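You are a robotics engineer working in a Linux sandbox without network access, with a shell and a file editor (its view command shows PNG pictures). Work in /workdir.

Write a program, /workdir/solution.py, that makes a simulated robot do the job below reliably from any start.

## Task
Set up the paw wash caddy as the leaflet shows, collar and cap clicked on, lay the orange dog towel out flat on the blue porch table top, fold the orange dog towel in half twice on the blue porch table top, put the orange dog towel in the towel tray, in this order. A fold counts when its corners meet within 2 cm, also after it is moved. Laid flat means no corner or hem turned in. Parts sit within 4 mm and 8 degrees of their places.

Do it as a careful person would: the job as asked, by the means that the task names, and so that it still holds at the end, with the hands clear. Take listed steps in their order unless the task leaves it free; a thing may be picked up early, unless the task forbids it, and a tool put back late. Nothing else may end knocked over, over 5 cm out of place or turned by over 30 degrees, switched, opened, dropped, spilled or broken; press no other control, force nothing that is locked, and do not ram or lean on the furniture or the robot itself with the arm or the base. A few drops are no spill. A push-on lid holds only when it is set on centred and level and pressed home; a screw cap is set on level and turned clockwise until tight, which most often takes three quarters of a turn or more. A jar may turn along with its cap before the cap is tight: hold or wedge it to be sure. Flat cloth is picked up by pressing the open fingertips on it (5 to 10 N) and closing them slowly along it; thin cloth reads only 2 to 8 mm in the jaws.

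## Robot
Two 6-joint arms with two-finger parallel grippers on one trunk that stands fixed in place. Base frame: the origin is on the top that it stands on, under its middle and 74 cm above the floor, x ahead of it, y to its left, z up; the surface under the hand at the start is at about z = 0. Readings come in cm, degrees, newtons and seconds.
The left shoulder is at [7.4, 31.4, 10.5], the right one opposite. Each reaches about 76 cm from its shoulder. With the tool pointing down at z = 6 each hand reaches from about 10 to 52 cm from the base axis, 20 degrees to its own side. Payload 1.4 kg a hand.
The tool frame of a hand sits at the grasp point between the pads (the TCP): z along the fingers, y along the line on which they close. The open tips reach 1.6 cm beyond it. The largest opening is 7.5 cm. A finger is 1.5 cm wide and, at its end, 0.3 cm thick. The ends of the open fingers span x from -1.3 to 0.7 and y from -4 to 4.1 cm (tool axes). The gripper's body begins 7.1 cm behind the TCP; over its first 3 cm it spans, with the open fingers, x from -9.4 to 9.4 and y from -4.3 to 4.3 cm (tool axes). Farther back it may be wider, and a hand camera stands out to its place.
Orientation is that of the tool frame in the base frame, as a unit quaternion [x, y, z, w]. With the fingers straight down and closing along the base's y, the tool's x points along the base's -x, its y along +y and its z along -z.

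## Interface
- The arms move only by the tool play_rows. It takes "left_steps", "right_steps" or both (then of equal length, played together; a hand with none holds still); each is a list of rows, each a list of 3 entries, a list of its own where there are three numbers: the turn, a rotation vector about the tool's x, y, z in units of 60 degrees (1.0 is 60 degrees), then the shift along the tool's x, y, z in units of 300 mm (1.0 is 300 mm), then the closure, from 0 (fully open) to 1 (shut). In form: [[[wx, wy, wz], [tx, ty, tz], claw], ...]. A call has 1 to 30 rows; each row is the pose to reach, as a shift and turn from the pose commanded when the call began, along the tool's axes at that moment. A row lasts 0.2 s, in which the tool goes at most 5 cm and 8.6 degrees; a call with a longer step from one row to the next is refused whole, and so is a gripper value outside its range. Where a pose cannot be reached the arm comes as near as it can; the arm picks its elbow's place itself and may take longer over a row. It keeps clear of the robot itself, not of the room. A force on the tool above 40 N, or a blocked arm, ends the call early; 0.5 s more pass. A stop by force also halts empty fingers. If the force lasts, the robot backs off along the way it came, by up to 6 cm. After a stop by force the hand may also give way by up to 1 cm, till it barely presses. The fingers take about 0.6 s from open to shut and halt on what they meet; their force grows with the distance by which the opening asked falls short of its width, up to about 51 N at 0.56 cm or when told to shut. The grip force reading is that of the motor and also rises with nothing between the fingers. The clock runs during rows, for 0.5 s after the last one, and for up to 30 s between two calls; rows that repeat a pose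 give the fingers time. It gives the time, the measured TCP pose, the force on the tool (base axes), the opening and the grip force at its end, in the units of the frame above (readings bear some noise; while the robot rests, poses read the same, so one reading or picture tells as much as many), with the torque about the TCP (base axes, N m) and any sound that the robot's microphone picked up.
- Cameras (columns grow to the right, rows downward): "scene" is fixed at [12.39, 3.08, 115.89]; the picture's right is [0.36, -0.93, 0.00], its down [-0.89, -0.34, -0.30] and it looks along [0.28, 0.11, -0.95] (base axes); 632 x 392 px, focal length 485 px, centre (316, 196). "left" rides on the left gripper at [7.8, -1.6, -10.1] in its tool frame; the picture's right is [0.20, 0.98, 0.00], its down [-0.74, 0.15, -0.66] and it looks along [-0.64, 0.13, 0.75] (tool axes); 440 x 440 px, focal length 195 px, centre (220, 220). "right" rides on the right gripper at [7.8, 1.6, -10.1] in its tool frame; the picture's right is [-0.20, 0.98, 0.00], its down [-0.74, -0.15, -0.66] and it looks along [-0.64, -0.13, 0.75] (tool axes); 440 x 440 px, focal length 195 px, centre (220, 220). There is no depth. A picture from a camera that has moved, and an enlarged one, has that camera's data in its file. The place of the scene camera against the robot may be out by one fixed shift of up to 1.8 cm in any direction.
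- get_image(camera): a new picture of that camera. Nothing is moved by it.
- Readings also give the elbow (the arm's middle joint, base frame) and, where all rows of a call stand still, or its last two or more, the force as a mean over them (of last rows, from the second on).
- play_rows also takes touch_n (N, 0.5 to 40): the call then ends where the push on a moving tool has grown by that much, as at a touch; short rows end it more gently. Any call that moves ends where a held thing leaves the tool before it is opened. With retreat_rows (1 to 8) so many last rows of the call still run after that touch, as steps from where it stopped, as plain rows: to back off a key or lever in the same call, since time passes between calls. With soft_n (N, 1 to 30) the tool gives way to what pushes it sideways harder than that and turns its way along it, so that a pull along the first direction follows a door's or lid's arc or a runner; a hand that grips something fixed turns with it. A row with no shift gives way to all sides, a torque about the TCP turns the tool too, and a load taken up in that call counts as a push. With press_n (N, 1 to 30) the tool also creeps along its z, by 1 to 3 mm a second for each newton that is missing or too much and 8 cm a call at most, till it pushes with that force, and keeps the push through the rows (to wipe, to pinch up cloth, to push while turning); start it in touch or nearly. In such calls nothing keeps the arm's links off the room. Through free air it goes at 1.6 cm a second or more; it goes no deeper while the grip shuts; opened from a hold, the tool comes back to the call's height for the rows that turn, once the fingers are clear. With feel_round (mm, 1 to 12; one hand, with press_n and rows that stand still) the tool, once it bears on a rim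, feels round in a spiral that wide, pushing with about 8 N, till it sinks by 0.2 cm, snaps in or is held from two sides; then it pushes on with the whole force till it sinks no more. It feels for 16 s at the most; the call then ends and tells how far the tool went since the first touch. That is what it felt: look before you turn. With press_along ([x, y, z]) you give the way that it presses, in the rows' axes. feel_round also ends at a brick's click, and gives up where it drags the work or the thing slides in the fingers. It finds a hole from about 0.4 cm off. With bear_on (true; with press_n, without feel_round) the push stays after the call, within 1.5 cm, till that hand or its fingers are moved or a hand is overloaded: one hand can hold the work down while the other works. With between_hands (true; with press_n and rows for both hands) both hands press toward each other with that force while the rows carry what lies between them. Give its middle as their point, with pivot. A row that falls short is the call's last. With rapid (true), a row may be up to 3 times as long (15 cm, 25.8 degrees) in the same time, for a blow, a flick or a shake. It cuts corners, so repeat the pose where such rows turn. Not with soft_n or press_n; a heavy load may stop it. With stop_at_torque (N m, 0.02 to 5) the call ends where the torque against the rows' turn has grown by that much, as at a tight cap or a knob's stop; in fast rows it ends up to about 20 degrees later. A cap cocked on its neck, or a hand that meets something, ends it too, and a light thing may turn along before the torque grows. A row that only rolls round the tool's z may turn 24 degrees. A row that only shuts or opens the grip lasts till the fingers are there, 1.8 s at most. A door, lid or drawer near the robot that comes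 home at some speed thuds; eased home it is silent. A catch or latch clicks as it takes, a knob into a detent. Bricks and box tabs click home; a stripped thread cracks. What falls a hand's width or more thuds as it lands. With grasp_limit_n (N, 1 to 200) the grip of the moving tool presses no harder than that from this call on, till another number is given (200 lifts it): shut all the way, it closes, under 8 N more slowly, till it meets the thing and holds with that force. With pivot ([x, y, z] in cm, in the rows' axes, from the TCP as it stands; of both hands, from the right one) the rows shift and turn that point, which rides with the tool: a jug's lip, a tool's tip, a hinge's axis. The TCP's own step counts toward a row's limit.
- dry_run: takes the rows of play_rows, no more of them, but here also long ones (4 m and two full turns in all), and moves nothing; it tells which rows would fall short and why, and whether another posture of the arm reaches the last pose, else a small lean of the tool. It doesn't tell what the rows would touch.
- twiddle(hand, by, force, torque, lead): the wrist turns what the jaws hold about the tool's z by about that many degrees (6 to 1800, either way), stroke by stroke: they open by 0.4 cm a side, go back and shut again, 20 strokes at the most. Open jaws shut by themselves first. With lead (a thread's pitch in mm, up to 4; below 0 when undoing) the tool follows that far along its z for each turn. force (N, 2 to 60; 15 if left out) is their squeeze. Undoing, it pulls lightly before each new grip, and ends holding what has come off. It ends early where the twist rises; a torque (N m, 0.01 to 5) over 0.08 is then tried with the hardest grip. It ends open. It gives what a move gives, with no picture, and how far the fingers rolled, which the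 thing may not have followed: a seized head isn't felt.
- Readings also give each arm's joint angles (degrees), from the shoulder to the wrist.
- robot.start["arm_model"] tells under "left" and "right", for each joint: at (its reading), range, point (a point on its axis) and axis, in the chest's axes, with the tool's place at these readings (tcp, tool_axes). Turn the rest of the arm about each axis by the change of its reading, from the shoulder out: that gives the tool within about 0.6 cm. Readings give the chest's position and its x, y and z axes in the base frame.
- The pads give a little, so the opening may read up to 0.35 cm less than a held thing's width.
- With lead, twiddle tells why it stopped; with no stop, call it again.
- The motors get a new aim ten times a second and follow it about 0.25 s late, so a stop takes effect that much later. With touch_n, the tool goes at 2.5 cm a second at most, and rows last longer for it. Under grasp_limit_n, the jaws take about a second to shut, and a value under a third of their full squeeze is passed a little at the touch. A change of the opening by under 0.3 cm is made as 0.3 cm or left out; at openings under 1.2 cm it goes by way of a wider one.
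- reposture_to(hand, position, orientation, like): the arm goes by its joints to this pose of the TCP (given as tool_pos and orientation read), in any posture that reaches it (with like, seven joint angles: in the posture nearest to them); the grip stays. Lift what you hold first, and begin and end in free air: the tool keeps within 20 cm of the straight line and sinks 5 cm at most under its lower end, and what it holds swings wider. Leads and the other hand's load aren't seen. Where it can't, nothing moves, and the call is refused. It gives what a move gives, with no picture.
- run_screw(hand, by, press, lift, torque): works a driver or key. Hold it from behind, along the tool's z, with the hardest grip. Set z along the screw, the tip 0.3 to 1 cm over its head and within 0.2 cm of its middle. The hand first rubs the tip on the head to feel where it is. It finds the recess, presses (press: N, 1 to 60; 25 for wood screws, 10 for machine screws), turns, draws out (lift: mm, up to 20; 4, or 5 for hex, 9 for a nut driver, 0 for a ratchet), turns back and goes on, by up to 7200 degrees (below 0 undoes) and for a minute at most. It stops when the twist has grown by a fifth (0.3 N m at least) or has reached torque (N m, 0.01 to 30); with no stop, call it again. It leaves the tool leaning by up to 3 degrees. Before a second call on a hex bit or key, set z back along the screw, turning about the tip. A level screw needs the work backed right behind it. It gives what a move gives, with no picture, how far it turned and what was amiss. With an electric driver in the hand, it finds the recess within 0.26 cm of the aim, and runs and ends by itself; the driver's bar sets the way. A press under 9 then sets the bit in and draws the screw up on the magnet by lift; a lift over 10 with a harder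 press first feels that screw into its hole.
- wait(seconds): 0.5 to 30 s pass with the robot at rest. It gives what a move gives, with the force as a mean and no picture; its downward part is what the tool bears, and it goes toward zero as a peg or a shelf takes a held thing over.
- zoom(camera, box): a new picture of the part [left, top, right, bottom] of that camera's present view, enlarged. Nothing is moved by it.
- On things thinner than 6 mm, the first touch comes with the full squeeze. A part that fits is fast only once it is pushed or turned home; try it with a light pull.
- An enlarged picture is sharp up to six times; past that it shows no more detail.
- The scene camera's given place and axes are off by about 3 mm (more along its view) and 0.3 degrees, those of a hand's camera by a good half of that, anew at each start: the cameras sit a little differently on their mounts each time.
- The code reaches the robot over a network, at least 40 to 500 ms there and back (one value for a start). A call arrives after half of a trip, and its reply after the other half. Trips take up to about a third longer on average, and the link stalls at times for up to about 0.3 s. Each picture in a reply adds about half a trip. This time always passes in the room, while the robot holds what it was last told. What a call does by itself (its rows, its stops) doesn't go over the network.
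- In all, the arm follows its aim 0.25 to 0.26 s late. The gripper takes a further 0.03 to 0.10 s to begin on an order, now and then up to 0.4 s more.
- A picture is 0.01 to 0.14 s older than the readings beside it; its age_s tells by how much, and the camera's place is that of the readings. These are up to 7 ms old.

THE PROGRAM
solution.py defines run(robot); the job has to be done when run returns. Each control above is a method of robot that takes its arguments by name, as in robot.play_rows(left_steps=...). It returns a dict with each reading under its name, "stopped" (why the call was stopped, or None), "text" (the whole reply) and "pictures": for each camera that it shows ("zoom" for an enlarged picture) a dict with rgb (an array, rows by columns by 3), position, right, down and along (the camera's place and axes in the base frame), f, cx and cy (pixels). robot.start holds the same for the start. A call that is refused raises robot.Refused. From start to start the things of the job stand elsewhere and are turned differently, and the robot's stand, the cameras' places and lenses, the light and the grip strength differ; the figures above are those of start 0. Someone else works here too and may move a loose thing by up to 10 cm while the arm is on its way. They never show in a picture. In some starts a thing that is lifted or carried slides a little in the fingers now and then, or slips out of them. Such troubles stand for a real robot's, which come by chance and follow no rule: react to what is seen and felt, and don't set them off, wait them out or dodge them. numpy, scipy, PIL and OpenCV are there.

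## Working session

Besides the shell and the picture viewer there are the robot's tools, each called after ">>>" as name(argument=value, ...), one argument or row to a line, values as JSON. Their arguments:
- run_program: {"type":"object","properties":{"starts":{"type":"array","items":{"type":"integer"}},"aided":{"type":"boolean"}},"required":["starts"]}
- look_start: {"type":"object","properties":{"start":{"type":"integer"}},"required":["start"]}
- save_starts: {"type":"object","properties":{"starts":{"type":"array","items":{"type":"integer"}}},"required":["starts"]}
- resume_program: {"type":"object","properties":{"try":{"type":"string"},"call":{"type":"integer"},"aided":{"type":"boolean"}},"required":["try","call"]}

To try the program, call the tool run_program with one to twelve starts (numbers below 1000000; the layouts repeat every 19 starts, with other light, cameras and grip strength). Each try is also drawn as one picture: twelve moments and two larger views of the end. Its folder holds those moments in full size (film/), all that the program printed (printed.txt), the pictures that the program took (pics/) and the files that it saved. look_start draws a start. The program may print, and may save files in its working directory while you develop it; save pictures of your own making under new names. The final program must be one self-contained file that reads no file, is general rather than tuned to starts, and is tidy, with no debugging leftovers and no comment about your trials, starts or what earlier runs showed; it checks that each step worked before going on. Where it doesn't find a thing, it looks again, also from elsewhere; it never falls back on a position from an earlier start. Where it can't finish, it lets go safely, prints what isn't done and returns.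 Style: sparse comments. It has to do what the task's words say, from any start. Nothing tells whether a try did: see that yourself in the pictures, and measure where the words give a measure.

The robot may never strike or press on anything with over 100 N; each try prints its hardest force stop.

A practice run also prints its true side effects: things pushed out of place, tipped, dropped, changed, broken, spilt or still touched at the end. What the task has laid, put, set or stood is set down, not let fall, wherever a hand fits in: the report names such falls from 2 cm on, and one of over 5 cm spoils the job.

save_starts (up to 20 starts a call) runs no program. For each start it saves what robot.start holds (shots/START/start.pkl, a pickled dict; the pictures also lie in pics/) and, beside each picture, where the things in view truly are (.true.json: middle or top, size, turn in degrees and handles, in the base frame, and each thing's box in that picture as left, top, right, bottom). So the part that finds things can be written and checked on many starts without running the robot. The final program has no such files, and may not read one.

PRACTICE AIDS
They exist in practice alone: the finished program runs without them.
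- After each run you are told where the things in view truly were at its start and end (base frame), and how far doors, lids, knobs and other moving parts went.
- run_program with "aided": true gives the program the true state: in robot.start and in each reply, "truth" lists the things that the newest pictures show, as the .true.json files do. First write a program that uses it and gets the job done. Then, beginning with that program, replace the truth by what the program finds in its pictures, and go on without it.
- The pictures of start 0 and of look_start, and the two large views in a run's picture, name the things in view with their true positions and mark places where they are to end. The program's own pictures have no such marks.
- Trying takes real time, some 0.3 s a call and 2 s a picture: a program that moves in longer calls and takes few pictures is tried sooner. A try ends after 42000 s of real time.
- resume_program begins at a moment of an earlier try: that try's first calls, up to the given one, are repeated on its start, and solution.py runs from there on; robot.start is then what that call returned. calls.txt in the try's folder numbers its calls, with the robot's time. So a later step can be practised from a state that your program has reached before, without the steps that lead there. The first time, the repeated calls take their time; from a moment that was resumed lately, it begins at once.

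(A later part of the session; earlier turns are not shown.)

```bash
cd /workdir && cat src/b_arm.py | sed -n 1,140p; cat tools/st2.py; cat tools/s.sh
```

```text
JOINTS = [0, 1, 3, 4, 5, 6]
DRAG = vec(0.18, 1.0, 0.7, 0.7, 0.5, 0.45)
STIFFNESS = np.radians([80, 80, 80, 10, 10, 10])
RUN_UP = vec(0.5, 0.9, 0.9, 1.0, 0.9, 1.0)
OPEN = 7.5
DEG6 = vec(1, 1, 1, *np.radians([1, 1, 1]))


class Arm:
    """Kinematics and state of one arm. `errors` holds base shift, joint offsets and camera shift."""

    def __init__(self, side, start):
        self.side = side
        self.out = 1 if side == 'left' else -1
        m = start['arm_model'][side]
        chest = np.array(start['chest position'], float)
        self.zero = np.array(m['at'], float)[JOINTS]
        self.range = np.array(m['range'], float)[JOINTS]
        self.points = np.array(m['point'], float)[JOINTS] + chest
        self.axes = unit(np.array(m['axis'], float)[JOINTS])
        self.tool = frame(m['tcp'] + chest, Rotation.from_matrix(np.array(m['tool_axes']).T).as_matrix())
        self.base = self.points[0] * [1, 1, 0]
        self.errors = np.zeros(18)
        self.claw = 0.0
        self.lag = np.array([-DRAG, DRAG])
        self.update(start)
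        self.aim = self.q.copy()
        self.synced = False
        self.mount = inv(self.read) @ View.of(start['pictures'][side]).T

    def update(self, reply):
        s = self.side
        self.read = frame(reply[s + '_tool_pos'], Rotation.from_quat(reply[s + '_orientation']).as_matrix())
        rounded = np.array(reply[s + '_joint angles'], float)[JOINTS]
        exact = self.solve(self.read, rounded)
        self.q = rounded if exact is None else (rounded + exact) / 2
        self.force = np.array(reply[s + '_contact_force'], float)
        self.opening = reply[s + '_opening']

    def chain(self, q):
        R, t, points, axes = np.eye(3), np.zeros(3), [], []
        for point, axis, a in zip(self.points, self.axes, np.radians(q - self.zero)):
            points.append(R @ point + t)
            axes.append(R @ axis)
            Q = turn(axis * a)
            R, t = R @ Q, R @ (point - Q @ point) + t
        return frame(t, R) @ self.tool, np.array(points), np.array(axes)

    def solve(self, T, q):
        q = np.array(q, float)
        for _ in range(20):
            now, points, axes = self.chain(q)
            e = np.r_[T[:3, 3] - now[:3, 3], 20 * turn_of(T[:3, :3] @ now[:3, :3].T)]
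            if np.abs(e).max() < 2e-3:
                return q
            J = np.vstack([np.cross(axes, now[:3, 3] - points).T, 20 * axes.T])
            step = np.linalg.solve(J.T @ J + 0.05 * np.eye(6), J.T @ e)
            q += np.degrees(step * min(1, 0.5 / np.abs(step).max()))
        return None

    def stand(self, errors):
        return frame(self.base, np.eye(3)) @ twist(errors[:6] * DEG6) @ frame(-self.base, np.eye(3))

    def pose(self, q=None, errors=None):
        """Where the tool truly is at these readings."""
        errors = self.errors if errors is None else errors
        return self.stand(errors) @ self.chain((self.q if q is None else q) + errors[6:12])[0]

    def lens(self, errors=None):
        return self.mount @ twist((self.errors if errors is None else errors)[12:] * DEG6)

    def camera(self, q=None, errors=None):
        return self.pose(q, errors) @ self.lens(errors)

    def ik(self, T, near=None, margin=3.5):
        """Readings at which the tool truly has this pose, or None."""
        if near is None:
            bearing = heading(T[:3, 3] - self.base)
            near = vec(self.axes[0, 2] * bearing, 30, 85, 45, 90, 0)
            for roll in (0, 70, -70):
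                q = self.ik(T, near + [0, 0, 0, 0, 0, roll], margin)
                if q is not None:
                    return q
            return None
        q = self.solve(inv(self.stand(self.errors)) @ T, near + self.errors[6:12])
        if q is None:
            return None
        q -= self.errors[6:12]
        return q if (q > self.range[:, 0] + margin).all() and (q < self.range[:, 1] - margin).all() else None

    def trail(self, way):
        """How far each joint stays behind its aim when it moves this way (1 or -1)."""
        return np.where(way > 0, self.lag[1], self.lag[0])

    def learn(self, way):
        """Takes the present lag as that of the joints that have just come this way (0: unknown)."""
        lag = np.clip(self.aim - self.q, -2.5 * DRAG - 0.3, 2.5 * DRAG + 0.3)
        change = np.where(way == 0, 0, lag - self.trail(way))
        self.lag = self.lag + change * np.where([way < 0, way > 0], 1.0, 0.5)
        middle = self.lag.mean(0)
        half = np.clip((self.lag[1] - self.lag[0]) / 2, 0.6 * DRAG, 1.6 * DRAG)
        middle = np.where(way == 0, middle, lag - way * half)
        self.lag = np.array([middle - half, middle + half])

    def jacobian(self, q, point):
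        """Shift (cm) and turn (degrees) of a point of the room that rides with the tool, per degree."""
        _, points, axes = self.chain(q + self.errors[6:12])
        stand = self.stand(self.errors)
        axes = axes @ stand[:3, :3].T
        return np.vstack([np.radians(1) * np.cross(axes, point - apply(stand, points)).T, axes.T])

    def strain(self, q, point, force):
        """How far the aim has to lie beyond q for the tool to exert this force at that point."""
        return self.jacobian(q, point)[:3].T @ force / np.radians(100) / STIFFNESS

    def bearing(self, p):
        return heading(p - self.base)

    def links(self, q=None):
        """Balls (centres, radii) that wrap the arm up to the wrist."""
        P = apply(self.stand(self.errors), self.chain((self.q if q is None else q) + self.errors[6:12])[1])
        P[0, 2] = 0
        balls = [(a + t * (b - a), r) for a, b, r in zip(P[:-1], P[1:], (5, 5, 6, 4.5, 4.5))
                 for t in np.linspace(0, 1, int(np.linalg.norm(b - a) / 3) + 2)]
        return np.array([c for c, _ in balls]), np.array([r for _, r in balls], float)


def hand_shape(opening):
    """Balls (centres in tool axes, radii) that wrap the fingers and the gripper's body."""
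    balls = []
    for z in np.arange(1.2, -6.1, -0.8):
        thick = np.interp(-z, [-1.6, 5.5], [0.2, 1.15])
        heel = np.interp(-z, [-1.6, 2.5, 4, 5.2], [-1.1, -5, -6.5, -9.4])
        for x in np.linspace(0.5 - thick, heel + thick, int((0.5 - heel) / 1.2) + 2):
            balls += [(x, s * (opening / 2 + thick), z, thick + 0.15) for s in (1, -1)]
    balls += [(x, y, -7.4, 1.4) for x in np.linspace(-8.2, -0.6, 5) for y in np.linspace(-4, 4, 5)]
    balls += [(-4.4, 0, z, 3.3) for z in (-10, -13, -16)]
    balls = np.array(balls)
    return balls[:, :3], balls[:, 3]

"""st2.py RUNGLOB: one line per stow"""
import sys,re,glob,ast,numpy as np
np.set_printoptions(suppress=True,precision=1,floatmode='fixed',linewidth=250,sign='+')
def stows(pat):
  out=[]
  for R in sorted(glob.glob('/workdir/runs/'+pat+'*')):
    order=[0,1,2,3]; cur=None; P={}
    for l in open(R+'/log.txt'):
        if 'PARAMS' in l: P=ast.literal_eval(l.split('PARAMS')[1].strip())
        m=re.search(r'\[(\d+) .*TOWEL (\w+) (\[\[.*\]\])',l)
        if m:
            c=np.array(ast.literal_eval(m.group(3))); st=m.group(2)
            if st=='flat': order=[int(np.argmax((c-c.mean(0))[:,:2]@d)) for d in ([-1,1],[1,1],[1,-1],[-1,-1])]; cur=None
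            if st=='quarter': cur=dict(run=R,call=int(m[1]),P=P)
            if cur is not None:
                cur[st]=c[order]
                if st=='tray': out.append(cur); cur=None
        if cur is not None:
            m=re.search(r'\] (holds|shut|corner right|grip|share) (.*)',l)
            if m: cur['_'+m[1].split()[0]]=np.array(re.findall(r'-?\d+\.?\d*',m[2]),float)
  return out
def mx(c): return np.linalg.norm(c[:,None,:2]-c[:,:2],axis=2).max()
if __name__=='__main__':
  for o in sorted(stows(sys.argv[1]),key=lambda o:mx(o['tray'])):
    Q,S,H,T=o['quarter'],o['shut'],o['hang'],o['tray']
    co=o['_corner']; seen=co[:2]+co[2:4]
    print(o['run'][-12:-9],o['run'][-3:],o['call'],'d',o['P'].get('d4'),'tt %4.1f'%o['P'].get('tt',0),'C',Q[2,:2],'seen-C',seen-Q[2,:2],'A,B,D-C',*(Q[[0,1,3],:2]-Q[2,:2]),'zC',Q[2,2],'hold',o['_holds'],'tipz',o['_shut'][2],'g',o['_grip'][0],'zshut',S[[2,3,0,1],2],'%.1f>%.1f'%(mx(Q),mx(T)))
#!/bin/bash
# usage: s.sh cols scale regex [run] -> compact log + montage of matching pictures
cd /workdir; R=${4:-$(ls runs | tail -1)}; echo $R; tools/l.sh $R; rm -f v/a.png; python3 tools/mont.py v/a.png $1 $2 $(ls runs/$R/d*.jpg | grep -E "$3")
```

```bash
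cd /workdir && cat src/a_geom.py | sed -n 1,142p; sed -n 1,75p src/d_caddy.py; cat src/c_edges.py
```

```text
"""Sets up the paw wash caddy, then spreads and folds the dog towel and puts it in its tray."""
import collections
import copy
import itertools

import cv2
import numpy as np
from scipy import ndimage
from scipy.optimize import least_squares
from scipy.spatial.transform import Rotation

UP = np.array([0.0, 0.0, 1.0])


class Failed(Exception):
    pass


def vec(*v):
    return np.array(v, float)


def unit(v):
    return v / (np.linalg.norm(v, axis=-1, keepdims=True) + 1e-12)


def turn(w):
    """Rotation matrix of a rotation vector (radians)."""
    return cv2.Rodrigues(np.asarray(w, float))[0]


def about(axis, deg):
    return turn(unit(axis) * np.radians(deg))


def turn_of(R):
    return Rotation.from_matrix(R).as_rotvec()


def frame(p, R):
    T = np.eye(4)
    T[:3, :3], T[:3, 3] = R, p
    return T


def upright(p):
    return frame(p, np.eye(3))


def twist(x):
    return frame(x[:3], turn(x[3:6]))


def inv(T):
    return frame(-T[:3, :3].T @ T[:3, 3], T[:3, :3].T)


def apply(T, X):
    return np.asarray(X, float) @ T[:3, :3].T + T[:3, 3]


def shifted(T, d):
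    return frame(T[:3, 3] + d, T[:3, :3])


def blend(A, B, t):
    R = turn(t * turn_of(B[:3, :3] @ A[:3, :3].T)) @ A[:3, :3]
    return frame(A[:3, 3] + t * (B[:3, 3] - A[:3, 3]), R)


def gap(A, B):
    """Distance (cm) and angle (degrees) between two poses."""
    return np.linalg.norm(A[:3, 3] - B[:3, 3]), np.degrees(np.linalg.norm(turn_of(A[:3, :3].T @ B[:3, :3])))


def heading(v):
    return np.degrees(np.arctan2(v[1], v[0]))


def toward(deg):
    return vec(np.cos(np.radians(deg)), np.sin(np.radians(deg)), 0)


def wrap(deg, period=360):
    return (deg + period / 2) % period - period / 2


def hand_pose(p, yaw, pitch, roll=0.0):
    """Fingers down, leaning by pitch toward the heading yaw, then rolled about themselves."""
    y, t, r = np.radians([yaw, pitch, roll])
    return frame(p, turn([0, 0, y]) @ turn([0, -t, 0]) @ np.diag([-1.0, 1, -1]) @ turn([0, 0, r]))


def tip_pose(p, R):
    """The hand's pose, turned by R, that has its fingertips over p and their lowest corners at its height."""
    return frame(p - R @ vec(-0.3, 0, 1.6) + 0.8 * abs(R[2, 0]) * UP, R)


class View:
    """A picture with its camera; T maps camera axes (right, down, along) to the room."""

    def __init__(self, rgb, T, f, c):
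        self.rgb, self.T, self.f, self.c = rgb, T, f, np.asarray(c, float)

    @classmethod
    def of(cls, pic):
        R = Rotation.from_matrix(np.array([pic['right'], pic['down'], pic['along']], float).T).as_matrix()
        return cls(np.asarray(pic['rgb']), frame(pic['position'], R), pic['f'], (pic['cx'] - 0.5, pic['cy'] - 0.5))

    def at(self, T):
        return View(self.rgb, T, self.f, self.c)

    @property
    def eye(self):
        return self.T[:3, 3]

    def project(self, X):
        d = (np.asarray(X, float) - self.eye) @ self.T[:3, :3]
        return self.c + self.f * d[..., :2] / np.maximum(d[..., 2:], 0.1)

    def ray(self, uv):
        d = (np.asarray(uv, float) - self.c) / self.f
        return np.concatenate([d, np.ones_like(d[..., :1])], -1) @ self.T[:3, :3].T

    def on_plane(self, uv, z):
        d = self.ray(uv)
        return self.eye + d * ((z - self.eye[2]) / np.minimum(d[..., 2:], -1e-3))

    def inside(self, uv, margin=1.0):
        h, w = self.rgb.shape[:2]
        return ((uv[..., 0] > margin) & (uv[..., 0] < w - 1 - margin)
                & (uv[..., 1] > margin) & (uv[..., 1] < h - 1 - margin))


def sample(img, uv):
    """Bilinear look-up of img at an array of (column, row) points."""
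    flat = np.asarray(uv, np.float32).reshape(-1, 2)
    n = len(flat)
    grid = np.zeros((n // 1000 + 1, 1000, 2), np.float32)
    grid.reshape(-1, 2)[:n] = np.clip(flat, -1e4, 1e4)
    out = cv2.remap(img, grid, None, cv2.INTER_LINEAR, borderMode=cv2.BORDER_REPLICATE)
    return out.reshape((-1,) + img.shape[2:])[:n].reshape(np.shape(uv)[:-1] + img.shape[2:])
CADDY_SIDE, CADDY_TOP, CADDY_FLOOR = 15.0, 3.0, 0.5
HOLES = {'washer': (3.06, 3.33, 3.0), 'soap': (4.06, -4.3, 2.1),
         'brush': (-4.68, 3.35, 1.8), 'balm': (-4.0, -4.28, 1.5)}


def flat_pose(x):
    return frame([x[0], x[1], 0], turn([0, 0, np.radians(x[2])]))


class Caddy:
    """The caddy as a landmark: the rims of its empty holes, and its sides."""
    name, half = 'caddy', (CADDY_SIDE / 2, CADDY_SIDE / 2)

    def __init__(self, filled):
        self.filled = filled

    def edges(self, eye):
        """Edge points, their outward ways, and which of them surely rise in tone that way."""
        rims = [ring(r, CADDY_TOP, 48, (x, y)) for name, (x, y, r) in HOLES.items() if name not in self.filled]
        P, N = (np.vstack(a) for a in zip(sides(self.half, 0.5, CADDY_TOP), *rims))
        facing = ((eye - P) * N).sum(1) > 0
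        if not rims:
            P[facing, 2] = 0.05
        return P, N, (np.arange(len(P)) >= 96) | (not rims) | (~facing & bool(self.filled))

    @staticmethod
    def tone(rgb):
        return rgb.mean(-1)

    @staticmethod
    def ratio(rgb):
        return np.log(rgb + 12).mean(-1)


class Tray:
    """The tray as a landmark: its outline against the blue top."""
    name, half = 'tray', (14.0, 10.0)

    def edges(self, eye):
        P, N = sides(self.half, 2.0, CADDY_TOP - 0.08)
        P[((eye - P) * N).sum(1) > 0, 2] = 0.3
        return P, N, np.ones(len(P), bool)

    @staticmethod
    def tone(rgb):
        return rgb[..., 2] - rgb[..., 0]

    @staticmethod
    def ratio(rgb):
        return np.log((rgb[..., 2] + 12) / (rgb[..., 0] + 12))


def sides(half, short, z):
    """Points along the sides of a rectangle, and their outward ways."""
    P, N = [], []
    for k, n in enumerate((vec(1, 0, 0), vec(0, 1, 0), vec(-1, 0, 0), vec(0, -1, 0))):
        along = np.linspace(-1, 1, 24) * (half[1 - k % 2] - short)
        P, N = P + [n * half[k % 2] + np.outer(along, np.cross(UP, n)) + z * UP], N + [np.tile(n, (24, 1))]
    return np.vstack(P), np.vstack(N)


def search_mark(view, mark, around, reach, yaws, step):
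    """The place near `around` where the landmark's edges show best, and a score up to 1."""
    n, pad = int(reach / step), int((np.hypot(*mark.half) + 8) / step)
    line = np.arange(-n - pad, n + pad + 1) * step
    X, Y = np.meshgrid(around[0] + line, around[1] + line, indexing='ij')
    uv = view.project(np.stack([X, Y, 0 * X + CADDY_TOP], -1))
    tone = np.where(view.inside(uv), sample(mark.ratio(blurred(view.rgb)), uv), np.nan)
    best, eye = (-1, None), view.eye - [around[0], around[1], 0]
    for yaw in yaws:
        T = flat_pose([0, 0, yaw])
        P, N, sure = mark.edges(apply(inv(T), eye))
        keep = sure & (np.arange(len(P)) % 3 == 0)
        P, N = apply(T, P[keep]), apply(T, N[keep])
        P += (eye - P) * ((CADDY_TOP - P[:, 2]) / (eye[2] - P[:, 2]))[:, None]
def ring(radius, z=0.0, n=48, centre=(0, 0)):
    """Points of a level circle, and their outward normals."""
    a = np.linspace(0, 2 * np.pi, n, endpoint=False)
    out = np.stack([np.cos(a), np.sin(a), 0 * a], 1)
    return out * radius + [centre[0], centre[1], z], out


def blurred(rgb, blur=0.8):
    return cv2.GaussianBlur(rgb.astype(np.float32), (0, 0), blur)


def hidden(view, X, balls):
    """Which of the points X lie behind one of the balls, as the camera sees them."""
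    centres, radii = balls
    if not len(centres):
        return np.zeros(len(X), bool)
    d, c = X - view.eye, centres - view.eye
    far = np.linalg.norm(d, axis=1)
    along = (d / far[:, None]) @ c.T
    miss2 = (c ** 2).sum(1) - along ** 2
    return ((miss2 < radii ** 2) & (along > radii) & (along < far[:, None])).any(1)


def join(*groups):
    return np.vstack([g[0] for g in groups]), np.concatenate([g[1] for g in groups])


NOTHING = (np.zeros((0, 3)), np.zeros(0))


def edge_normals(view, P, tangent, outward):
    u = view.project(P)
    t = view.project(P + 0.01 * tangent) - u
    n = unit(np.stack([-t[:, 1], t[:, 0]], 1))
    return u, n * np.where(((view.project(P + 0.01 * outward) - u) * n).sum(1) < 0, -1, 1)[:, None]


def search_edges(img, u, n, reach, strength):
    """The best step along each normal. strength(inner, outer) rates the colours on its two sides."""
    pace = max(0.5, reach / 16)
    s = np.arange(-reach - 1.5, reach + 1.51, pace)
    k = max(1, int(round(1.0 / pace)))
    v = sample(img, u[:, None] + n[:, None] * s[None, :, None])
    rate, s = strength(v[:, :-2 * k], v[:, 2 * k:]), s[k:-k]
    best = np.clip((rate * (1 - 0.3 * (s / s[-1]) ** 2)).argmax(1), 1, len(s) - 2)
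    a, b, c = (rate[np.arange(len(u)), best + d] for d in (-1, 0, 1))
    fine = np.clip(0.5 * (a - c) / np.minimum(a - 2 * b + c, -1e-6), -1, 1)
    return u + n * (s[best] + pace * fine)[:, None], b


def fit_steps(residual, x, weight, prior, steps=3):
    """Robust Gauss-Newton; residual(x) is in units of its noise, prior is an information matrix about 0."""
    for _ in range(steps):
        r = residual(x)
        J = np.stack([(residual(x + 1e-3 * e) - r) / 1e-3 for e in np.eye(len(x))], 1)
        w = weight / (1 + r ** 2 / 4) ** 2
        H = J.T @ (J * w[:, None])
        x = x - np.linalg.solve(H + prior, J.T @ (w * r) + prior @ x)
    return x, H
```

```bash
cd /workdir && cat > tools/pred.py <<'E'
import sys,re,glob,ast,numpy as np
np.set_printoptions(suppress=True,precision=1,floatmode='fixed',linewidth=250,sign='+')
def states(pat):
  out=[]
  for R in sorted(glob.glob('/workdir/runs/'+pat+'*')):
    order=[0,1,2,3]
    for l in open(R+'/log.txt'):
        m=re.search(r'\[(\d+) .*TOWEL (\w+) (\[\[.*\]\])',l)
        if m:
            c=np.array(ast.literal_eval(m.group(3))); st=m.group(2)
            if st=='flat': order=[int(np.argmax((c-c.mean(0))[:,:2]@d)) for d in ([-1,1],[1,1],[1,-1],[-1,-1])]
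            if st in('quarter','tray','half'): out.append((R,int(m[1]),st,c[order]))
  return out
def mx(c): return np.linalg.norm(c[:,None,:2]-c[:,:2],axis=2).max()
if __name__=='__main__':
  for st in ('quarter','tray'):
    for R,n,s,c in sorted([o for o in states(sys.argv[1]) if o[2]==st],key=lambda o:mx(o[3])):
        if mx(c)>4: continue
        d=c[:,:2]-c[2,:2]
        if st=='tray': d=d@np.array([[0,-1],[1,0]]).T*[1,1]   # back to table axes
        D=np.linalg.norm(d[:,None]-d,axis=2); i,j=np.unravel_index(D.argmax(),D.shape)
        print(st,R[-12:-9],R[-3:],n,'max %.2f'%mx(c),'ABCD'[i]+'ABCD'[j],'BC %.2f'%D[1,2],'A,B,D',d[0],d[1],d[3],'ext',np.ptp(d,axis=0),'z',c[[2,3,0,1],2])
E
python3 tools/pred.py 137
```

```text
quarter 137 136 759 max 1.00 AC BC 0.50 A,B,D [-0.1 -1.0] [-0.3 -0.4] [+0.1 -0.6] ext [+0.4 +1.0] z [+0.3 +0.8 +1.3 +3.0]
quarter 137 129 948 max 1.12 AB BC 0.28 A,B,D [+0.0 -0.9] [-0.2 +0.2] [-0.1 -0.2] ext [+0.2 +1.1] z [+0.3 +0.9 +1.4 +2.2]
quarter 137 138 835 max 1.12 AC BC 0.50 A,B,D [+0.5 -1.0] [+0.0 -0.5] [+0.4 -0.9] ext [+0.5 +1.0] z [+0.3 +0.8 +1.4 +2.0]
quarter 137 129 448 max 1.27 BC BC 1.27 A,B,D [+0.4 +0.3] [+0.9 +0.9] [+0.2 +0.3] ext [+0.9 +0.9] z [+0.4 +0.9 +1.5 +1.7]
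quarter 137 134 473 max 1.28 BC BC 1.28 A,B,D [-0.5 +0.2] [-0.8 +1.0] [-0.1 +0.3] ext [+0.8 +1.0] z [+0.3 +1.5 +2.0 +2.3]
quarter 137 139 1021 max 1.30 AC BC 0.92 A,B,D [+0.1 -1.3] [+0.2 -0.9] [-0.3 -0.1] ext [+0.5 +1.3] z [+0.3 +0.9 +1.4 +2.0]
quarter 137 129 658 max 1.30 BC BC 1.30 A,B,D [+0.5 +0.1] [+1.1 +0.7] [+0.1 +0.0] ext [+1.1 +0.7] z [+0.3 +0.9 +1.3 +1.7]
quarter 137 139 856 max 1.33 AC BC 1.26 A,B,D [+0.3 +1.3] [-0.4 +1.2] [+0.0 +0.0] ext [+0.7 +1.3] z [+0.5 +1.1 +1.6 +2.3]
quarter 137 138 518 max 1.40 AB BC 1.35 A,B,D [+0.9 -0.5] [+1.0 +0.9] [+0.8 +0.0] ext [+1.0 +1.4] z [+0.3 +0.6 +2.3 +2.9]
quarter 137 124 657 max 1.49 AB BC 0.50 A,B,D [-0.5 -0.9] [+0.0 +0.5] [-0.4 +0.0] ext [+0.5 +1.4] z [+0.3 +0.9 +1.4 +2.1]
quarter 137 137 703 max 1.50 AB BC 0.45 A,B,D [+1.1 -0.8] [+0.2 +0.4] [+1.2 +0.0] ext [+1.2 +1.2] z [+0.3 +0.7 +1.2 +2.2]
quarter 137 141 850 max 1.56 AB BC 0.92 A,B,D [-0.4 -0.5] [+0.6 +0.7] [+0.3 -0.3] ext [+1.0 +1.2] z [+0.3 +0.9 +1.4 +2.5]
quarter 137 135 712 max 1.58 AB BC 0.28 A,B,D [+0.7 -1.1] [-0.2 +0.2] [+0.2 -0.1] ext [+0.9 +1.3] z [+0.3 +1.0 +2.0 +2.4]
quarter 137 137 838 max 1.58 AB BC 1.04 A,B,D [-0.2 -0.5] [+0.3 +1.0] [-0.4 +0.1] ext [+0.7 +1.5] z [+0.3 +0.9 +1.4 +2.1]
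quarter 137 132 852 max 1.61 AC BC 1.12 A,B,D [+0.2 +1.6] [-0.2 +1.1] [-0.3 +0.3] ext [+0.5 +1.6] z [+0.3 +0.9 +1.4 +1.9]
quarter 137 137 462 max 1.62 AB BC 1.42 A,B,D [+0.3 -0.4] [+0.9 +1.1] [+0.3 +0.2] ext [+0.9 +1.5] z [+0.3 +0.9 +1.5 +2.9]
quarter 137 132 603 max 1.63 AC BC 1.28 A,B,D [+1.6 -0.3] [+1.0 +0.8] [+0.6 +0.1] ext [+1.6 +1.1] z [+0.3 +0.8 +1.5 +2.9]
quarter 137 135 884 max 1.65 AB BC 0.95 A,B,D [-0.7 -0.7] [-0.3 +0.9] [+0.0 -0.1] ext [+0.7 +1.6] z [+0.3 +0.9 +1.3 +2.4]
quarter 137 134 941 max 1.77 AB BC 1.26 A,B,D [-0.7 -1.3] [-1.2 +0.4] [-0.2 -0.2] ext [+1.2 +1.7] z [+0.4 +0.9 +1.6 +2.1]
quarter 137 139 465 max 1.78 AB BC 0.89 A,B,D [+0.3 +1.0] [-0.8 -0.4] [-0.1 -0.2] ext [+1.1 +1.4] z [+0.4 +1.4 +2.2 +2.4]
quarter 137 135 517 max 1.89 BC BC 1.89 A,B,D [+1.0 +0.1] [+1.0 +1.6] [+0.5 +0.4] ext [+1.0 +1.6] z [+0.7 +1.3 +2.3 +2.2]
quarter 137 140 640 max 1.91 AC BC 1.26 A,B,D [-1.4 -1.3] [-1.2 +0.4] [-0.5 -0.5] ext [+1.4 +1.7] z [+0.3 +0.8 +1.2 +3.2]
quarter 137 124 842 max 1.97 AB BC 1.24 A,B,D [-0.4 -1.5] [-1.2 +0.3] [+0.2 -0.1] ext [+1.4 +1.8] z [+0.3 +0.9 +1.3 +2.3]
quarter 137 141 489 max 1.97 BD BC 1.24 A,B,D [-0.7 -1.6] [-1.2 +0.3] [+0.6 -0.5] ext [+1.8 +1.9] z [+0.3 +0.9 +1.3 +2.4]
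quarter 137 139 627 max 2.12 AC BC 1.71 A,B,D [-1.5 -1.5] [-1.6 +0.6] [+0.0 -0.2] ext [+1.6 +2.1] z [+0.3 +1.1 +1.3 +2.1]
quarter 137 136 579 max 2.44 BC BC 2.44 A,B,D [+0.2 +0.0] [+1.4 +2.0] [+0.3 +0.8] ext [+1.4 +2.0] z [+0.3 +0.8 +1.3 +1.6]
quarter 137 134 742 max 2.66 AB BC 1.44 A,B,D [+0.3 -1.7] [+1.2 +0.8] [+0.4 -0.2] ext [+1.2 +2.5] z [+0.3 +0.9 +2.4 +3.3]
quarter 137 140 468 max 2.82 BD BC 2.81 A,B,D [-1.1 -1.7] [-2.8 +0.2] [-0.2 -0.9] ext [+2.8 +1.9] z [+0.4 +0.8 +1.3 +2.2]
quarter 137 140 875 max 2.94 BC BC 2.94 A,B,D [+1.5 +0.4] [+0.9 +2.8] [+1.3 +1.1] ext [+1.5 +2.8] z [+0.3 +1.6 +2.5 +2.4]
quarter 137 138 680 max 3.49 AD BC 1.00 A,B,D [+0.0 -3.1] [-1.0 +0.1] [+0.8 +0.3] ext [+1.8 +3.4] z [+0.3 +1.1 +0.8 +4.4]
tray 137 134 500 max 0.94 BC BC 0.94 A,B,D [+0.3 +0.3] [+0.5 +0.8] [+0.5 +0.5] ext [+0.5 +0.8] z [+0.7 +1.4 +2.0 +2.4]
tray 137 139 883 max 1.06 AD BC 0.10 A,B,D [+0.4 +0.1] [+0.0 +0.1] [-0.3 -0.7] ext [+0.7 +0.8] z [+0.7 +1.2 +2.0 +2.6]
tray 137 136 786 max 1.40 AC BC 1.03 A,B,D [+0.0 -1.4] [+0.5 -0.9] [+0.1 -0.8] ext [+0.5 +1.4] z [+0.7 +1.1 +1.7 +3.0]
tray 137 138 862 max 1.43 BD BC 0.70 A,B,D [+0.4 -0.9] [+0.7 +0.0] [+0.1 -1.3] ext [+0.7 +1.3] z [+0.7 +1.0 +1.5 +2.6]
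tray 137 132 879 max 1.66 CD BC 0.32 A,B,D [-0.5 +0.0] [-0.1 -0.3] [-1.5 -0.7] ext [+1.5 +0.7] z [+0.7 +1.3 +1.5 +2.1]
tray 137 135 744 max 1.68 AC BC 0.20 A,B,D [+0.5 -1.6] [+0.2 +0.0] [-0.2 -1.0] ext [+0.7 +1.6] z [+0.9 +1.4 +2.1 +2.8]
tray 137 137 865 max 1.68 AC BC 0.50 A,B,D [-0.5 -1.6] [+0.4 -0.3] [-0.8 -0.6] ext [+1.2 +1.6] z [+0.7 +1.3 +1.7 +2.6]
tray 137 139 492 max 2.06 AB BC 1.53 A,B,D [+1.6 +0.1] [+0.3 -1.5] [+0.5 -1.3] ext [+1.6 +1.6] z [+0.7 +1.4 +2.1 +1.9]
tray 137 129 475 max 2.14 BC BC 2.14 A,B,D [+1.3 +0.6] [+2.1 +0.4] [+0.5 +0.5] ext [+2.1 +0.6] z [+0.7 +1.1 +1.7 +2.1]
tray 137 141 877 max 2.28 AB BC 2.14 A,B,D [+0.0 -1.3] [+2.1 -0.4] [+0.2 -0.2] ext [+2.1 +1.3] z [+0.8 +1.4 +2.0 +2.9]
tray 137 135 911 max 2.68 AC BC 0.81 A,B,D [-1.2 -2.4] [-0.1 -0.8] [-0.7 -1.1] ext [+1.2 +2.4] z [+0.7 +1.2 +1.5 +3.0]
tray 137 136 606 max 2.90 AB BC 2.53 A,B,D [+0.3 -1.2] [+2.4 +0.8] [+0.6 +0.3] ext [+2.4 +2.0] z [+0.7 +1.2 +1.6 +1.7]
tray 137 137 489 max 2.92 BC BC 2.92 A,B,D [+1.1 -1.8] [+2.9 -0.3] [+0.7 -1.5] ext [+2.9 +1.8] z [+0.7 +1.2 +1.7 +2.5]
tray 137 140 902 max 3.44 BC BC 3.44 A,B,D [+3.3 -0.4] [+3.1 +1.5] [+2.1 -0.1] ext [+3.3 +1.9] z [+0.7 +1.3 +1.9 +2.7]
```

```bash
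cd /workdir; ls lab; sed -n 140,264p src/b_arm.py
```

```text
edge.py
fold.py
p1.py
restow.py


def hand_balls(arm, opening):
    centres, radii = hand_shape(opening)
    eye = arm.mount[:3, 3] - 1.1 * arm.mount[:3, 2]
    rod = [eye + t * (vec(-2, 0, -12) - eye) for t in (0, 0.25, 0.45, 0.65, 0.85)]
    return np.vstack([centres, rod]), np.r_[radii, 1.9, 1, 1, 1, 1]


class Body:
    """Both arms, moved through rows that are worked out in joint angles."""

    def __init__(self, robot):
        self.robot = robot
        self.left, self.right = Arm('left', robot.start), Arm('right', robot.start)
        self.arms = (self.left, self.right)
        self.heard = ''

    def call(self, name, **args):
        try:
            reply = getattr(self.robot, name)(**args)
        except self.robot.Refused as why:
            raise Failed(f'{name} was refused: {why}')
        for arm in self.arms:
            if arm.side + '_tool_pos' in reply:
                arm.update(reply)
        self.heard += str(reply.get('heard', ''))
        dbg_call(self, name, args, reply)  #DBG
        return reply

    def sync(self, arm):
        """After a stop the commanded pose is unknown: command one outright."""
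        aim = np.clip(arm.aim, arm.range[:, 0] + 2, arm.range[:, 1] - 2)
        T = arm.chain(aim)[0]
        try:
            self.call('reposture_to', hand=arm.side, position=T[:3, 3].tolist(),
                      orientation=Rotation.from_matrix(T[:3, :3]).as_quat().tolist(),
                      like=np.insert(arm.q, 2, 0).tolist())
        except Failed as why:
            dbg('no sync', why)  #DBG
            return
        arm.aim, arm.synced = aim, True

    def play(self, paths, claws=None, **options):
        """paths: {arm: joint angles, one set a row}. Returns the last reply; ends at a stop."""
        n = max(len(p) for p in paths.values())
        claws = {arm: np.atleast_1d((claws or {}).get(arm, arm.claw)) for arm in paths}
        for first in range(0, n, 30):
            args = dict(options)
            for arm, path in paths.items():
                part, shut = ([rows[min(k, len(rows) - 1)] for k in range(first, min(n, first + 30))]
                              for rows in (path, claws[arm]))
                back = inv(arm.chain(arm.aim)[0])
                steps = [back @ arm.chain(q)[0] for q in part]
                args[arm.side + '_steps'] = [[(np.degrees(turn_of(D[:3, :3])) / 60).tolist(),
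                                              (D[:3, 3] / 30).tolist(), float(c)] for D, c in zip(steps, shut)]
                arm.aim, arm.claw = np.array(part[-1]), shut[-1]
            reply = self.call('play_rows', **args)
            short = any('out of reach' in key for key in reply)
            if reply['stopped'] or short or 'press_n' in options:
                for arm in paths:
                    arm.aim, arm.synced = arm.q.copy(), False
                reply['stopped'] = reply['stopped'] or (short and 'out of reach') or None
                break
        return reply

    @staticmethod
    def split(arm, stops, speed):
        """Rows through these joint angles, at most `speed` cm each."""
        rows, last = [], arm.aim
        for q in stops:
            far, angle = gap(arm.chain(last)[0], arm.chain(q)[0])
            swing = np.abs(q - last).max()
            n = int(max(far / speed, angle / min(6.0, 3 * speed), swing / min(5.0, 3 * speed))) + 1
            rows += [last + (q - last) * k / n for k in range(1, n + 1)]
            last = q
        return rows

    @staticmethod
    def line(arm, poses, step=2.0, begin=None):
        """Joint angles along straight lines through true poses."""
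        q = arm.q if begin is None else begin
        last, out = arm.pose(q), []
        for T in poses:
            far, angle = gap(last, T)
            n = int(max(far / step, angle / 6)) + 1
            for k in range(1, n + 1):
                q = arm.ik(blend(last, T, k / n), q, margin=2.5 if k == n else 0.5)
                if q is None:
                    raise Failed(f'the {arm.side} hand cannot reach {np.round(T[:3, 3])}')
                out.append(q)
            last = T
        return out

    @staticmethod
    def lead(arm, path):
        """Adds to a path what each joint needs to overcome its friction."""
        out, last, ahead = [], arm.q, np.clip(arm.aim - arm.q, *arm.lag)
        for q in path:
            ahead = np.clip(ahead + 12 * DRAG * (q - last), *arm.lag)
            out.append(np.clip(q + ahead, arm.range[:, 0] + 1.2, arm.range[:, 1] - 1.2))
            last = q
        return out

    def follow(self, arm, path, speed=3.0, claw=None, **options):
        rows = self.split(arm, self.lead(arm, path), speed)
        return self.play({arm: rows}, None if claw is None else {arm: claw}, **options)

    def move(self, arm, *poses, speed=3.0, claw=None, **options):
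        return self.follow(arm, self.line(arm, poses, 0.8 * speed), speed, claw, **options)

    def arrive(self, arm, T, away):
        """Backs off toward `away` and comes to T in one run of every joint, so that their lag repeats."""
        back, goal = self.line(arm, [shifted(T, away), T], 99)[-2:]
        way = np.where(goal >= back, 1, -1)
        back = goal - way * np.maximum(np.abs(goal - back), RUN_UP)
        aims = [back + arm.trail(np.where(way * (back - arm.q) < 0, -way, way)), back + arm.trail(way), goal + arm.trail(way)]
        rows = self.split(arm, aims[:1], 1.5) + aims[:1] + [aims[1] + t * (aims[2] - aims[1]) for t in (0.25, 0.5, 0.75, 1, 1, 1)]
        reply = self.play({arm: rows})
        if not reply['stopped']:
            arm.learn(way)
        return reply

    def grip(self, arm, width, rows=3, **options):
        return self.play({arm: [arm.aim] * rows}, {arm: float(np.clip(1 - width / OPEN, 0, 1))}, **options)
```

```bash
cd /workdir && cat tools/closes.py; python3 tools/closes.py tray_top 0 12 4 330
```

```text
"""closes.py KIND a b cols size: close-ups with the true corners (shifted to fit) marked"""
import sys,glob,pickle,numpy as np,cv2
sys.path.insert(0,'/workdir/tools')
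from sol import View
def items(kind):
    out=[]
    for f in sorted(glob.glob('/workdir/runs/1[3-9]*/*close_%s.pkl'%kind)):
        rgb,T,fo,c,C,tab=pickle.load(open(f,'rb')); out.append((f,View(rgb,T,fo,c),C,tab))
    return out
def mx(c): return np.linalg.norm(c[:,None,:2]-c[:,:2],axis=2).max()
if __name__=='__main__':
    kind,a,b,cols,size=sys.argv[1],*map(int,sys.argv[2:6])
    I=[i for i in items(kind) if mx(i[2])<6 or 'half' in kind][a:b]; ims=[]
    for f,v,C,tab in I:
        im=np.ascontiguousarray(v.rgb[...,::-1]).copy(); s=size/im.shape[0]; im=cv2.resize(im,None,fx=s,fy=s,interpolation=cv2.INTER_CUBIC)
        for k,col in zip(np.argsort(C[:,2]),[(255,0,0),(0,255,0),(0,255,255),(255,255,255)]):
            u=v.project(C[k]+[.35,.4,0])*s; cv2.circle(im,(int(u[0]),int(u[1])),3,col,-1)
        cv2.putText(im,'%s %s %.1f'%(f.split('/')[-2][-3:],f.split('/')[-1][1:5],mx(C)),(4,16),0,.55,(255,255,255),1); ims.append(im)
    while len(ims)%cols: ims.append(0*ims[0])
    cv2.imwrite('/workdir/v/a.png',np.vstack([np.hstack(ims[i:i+cols]) for i in range(0,len(ims),cols)]))
```

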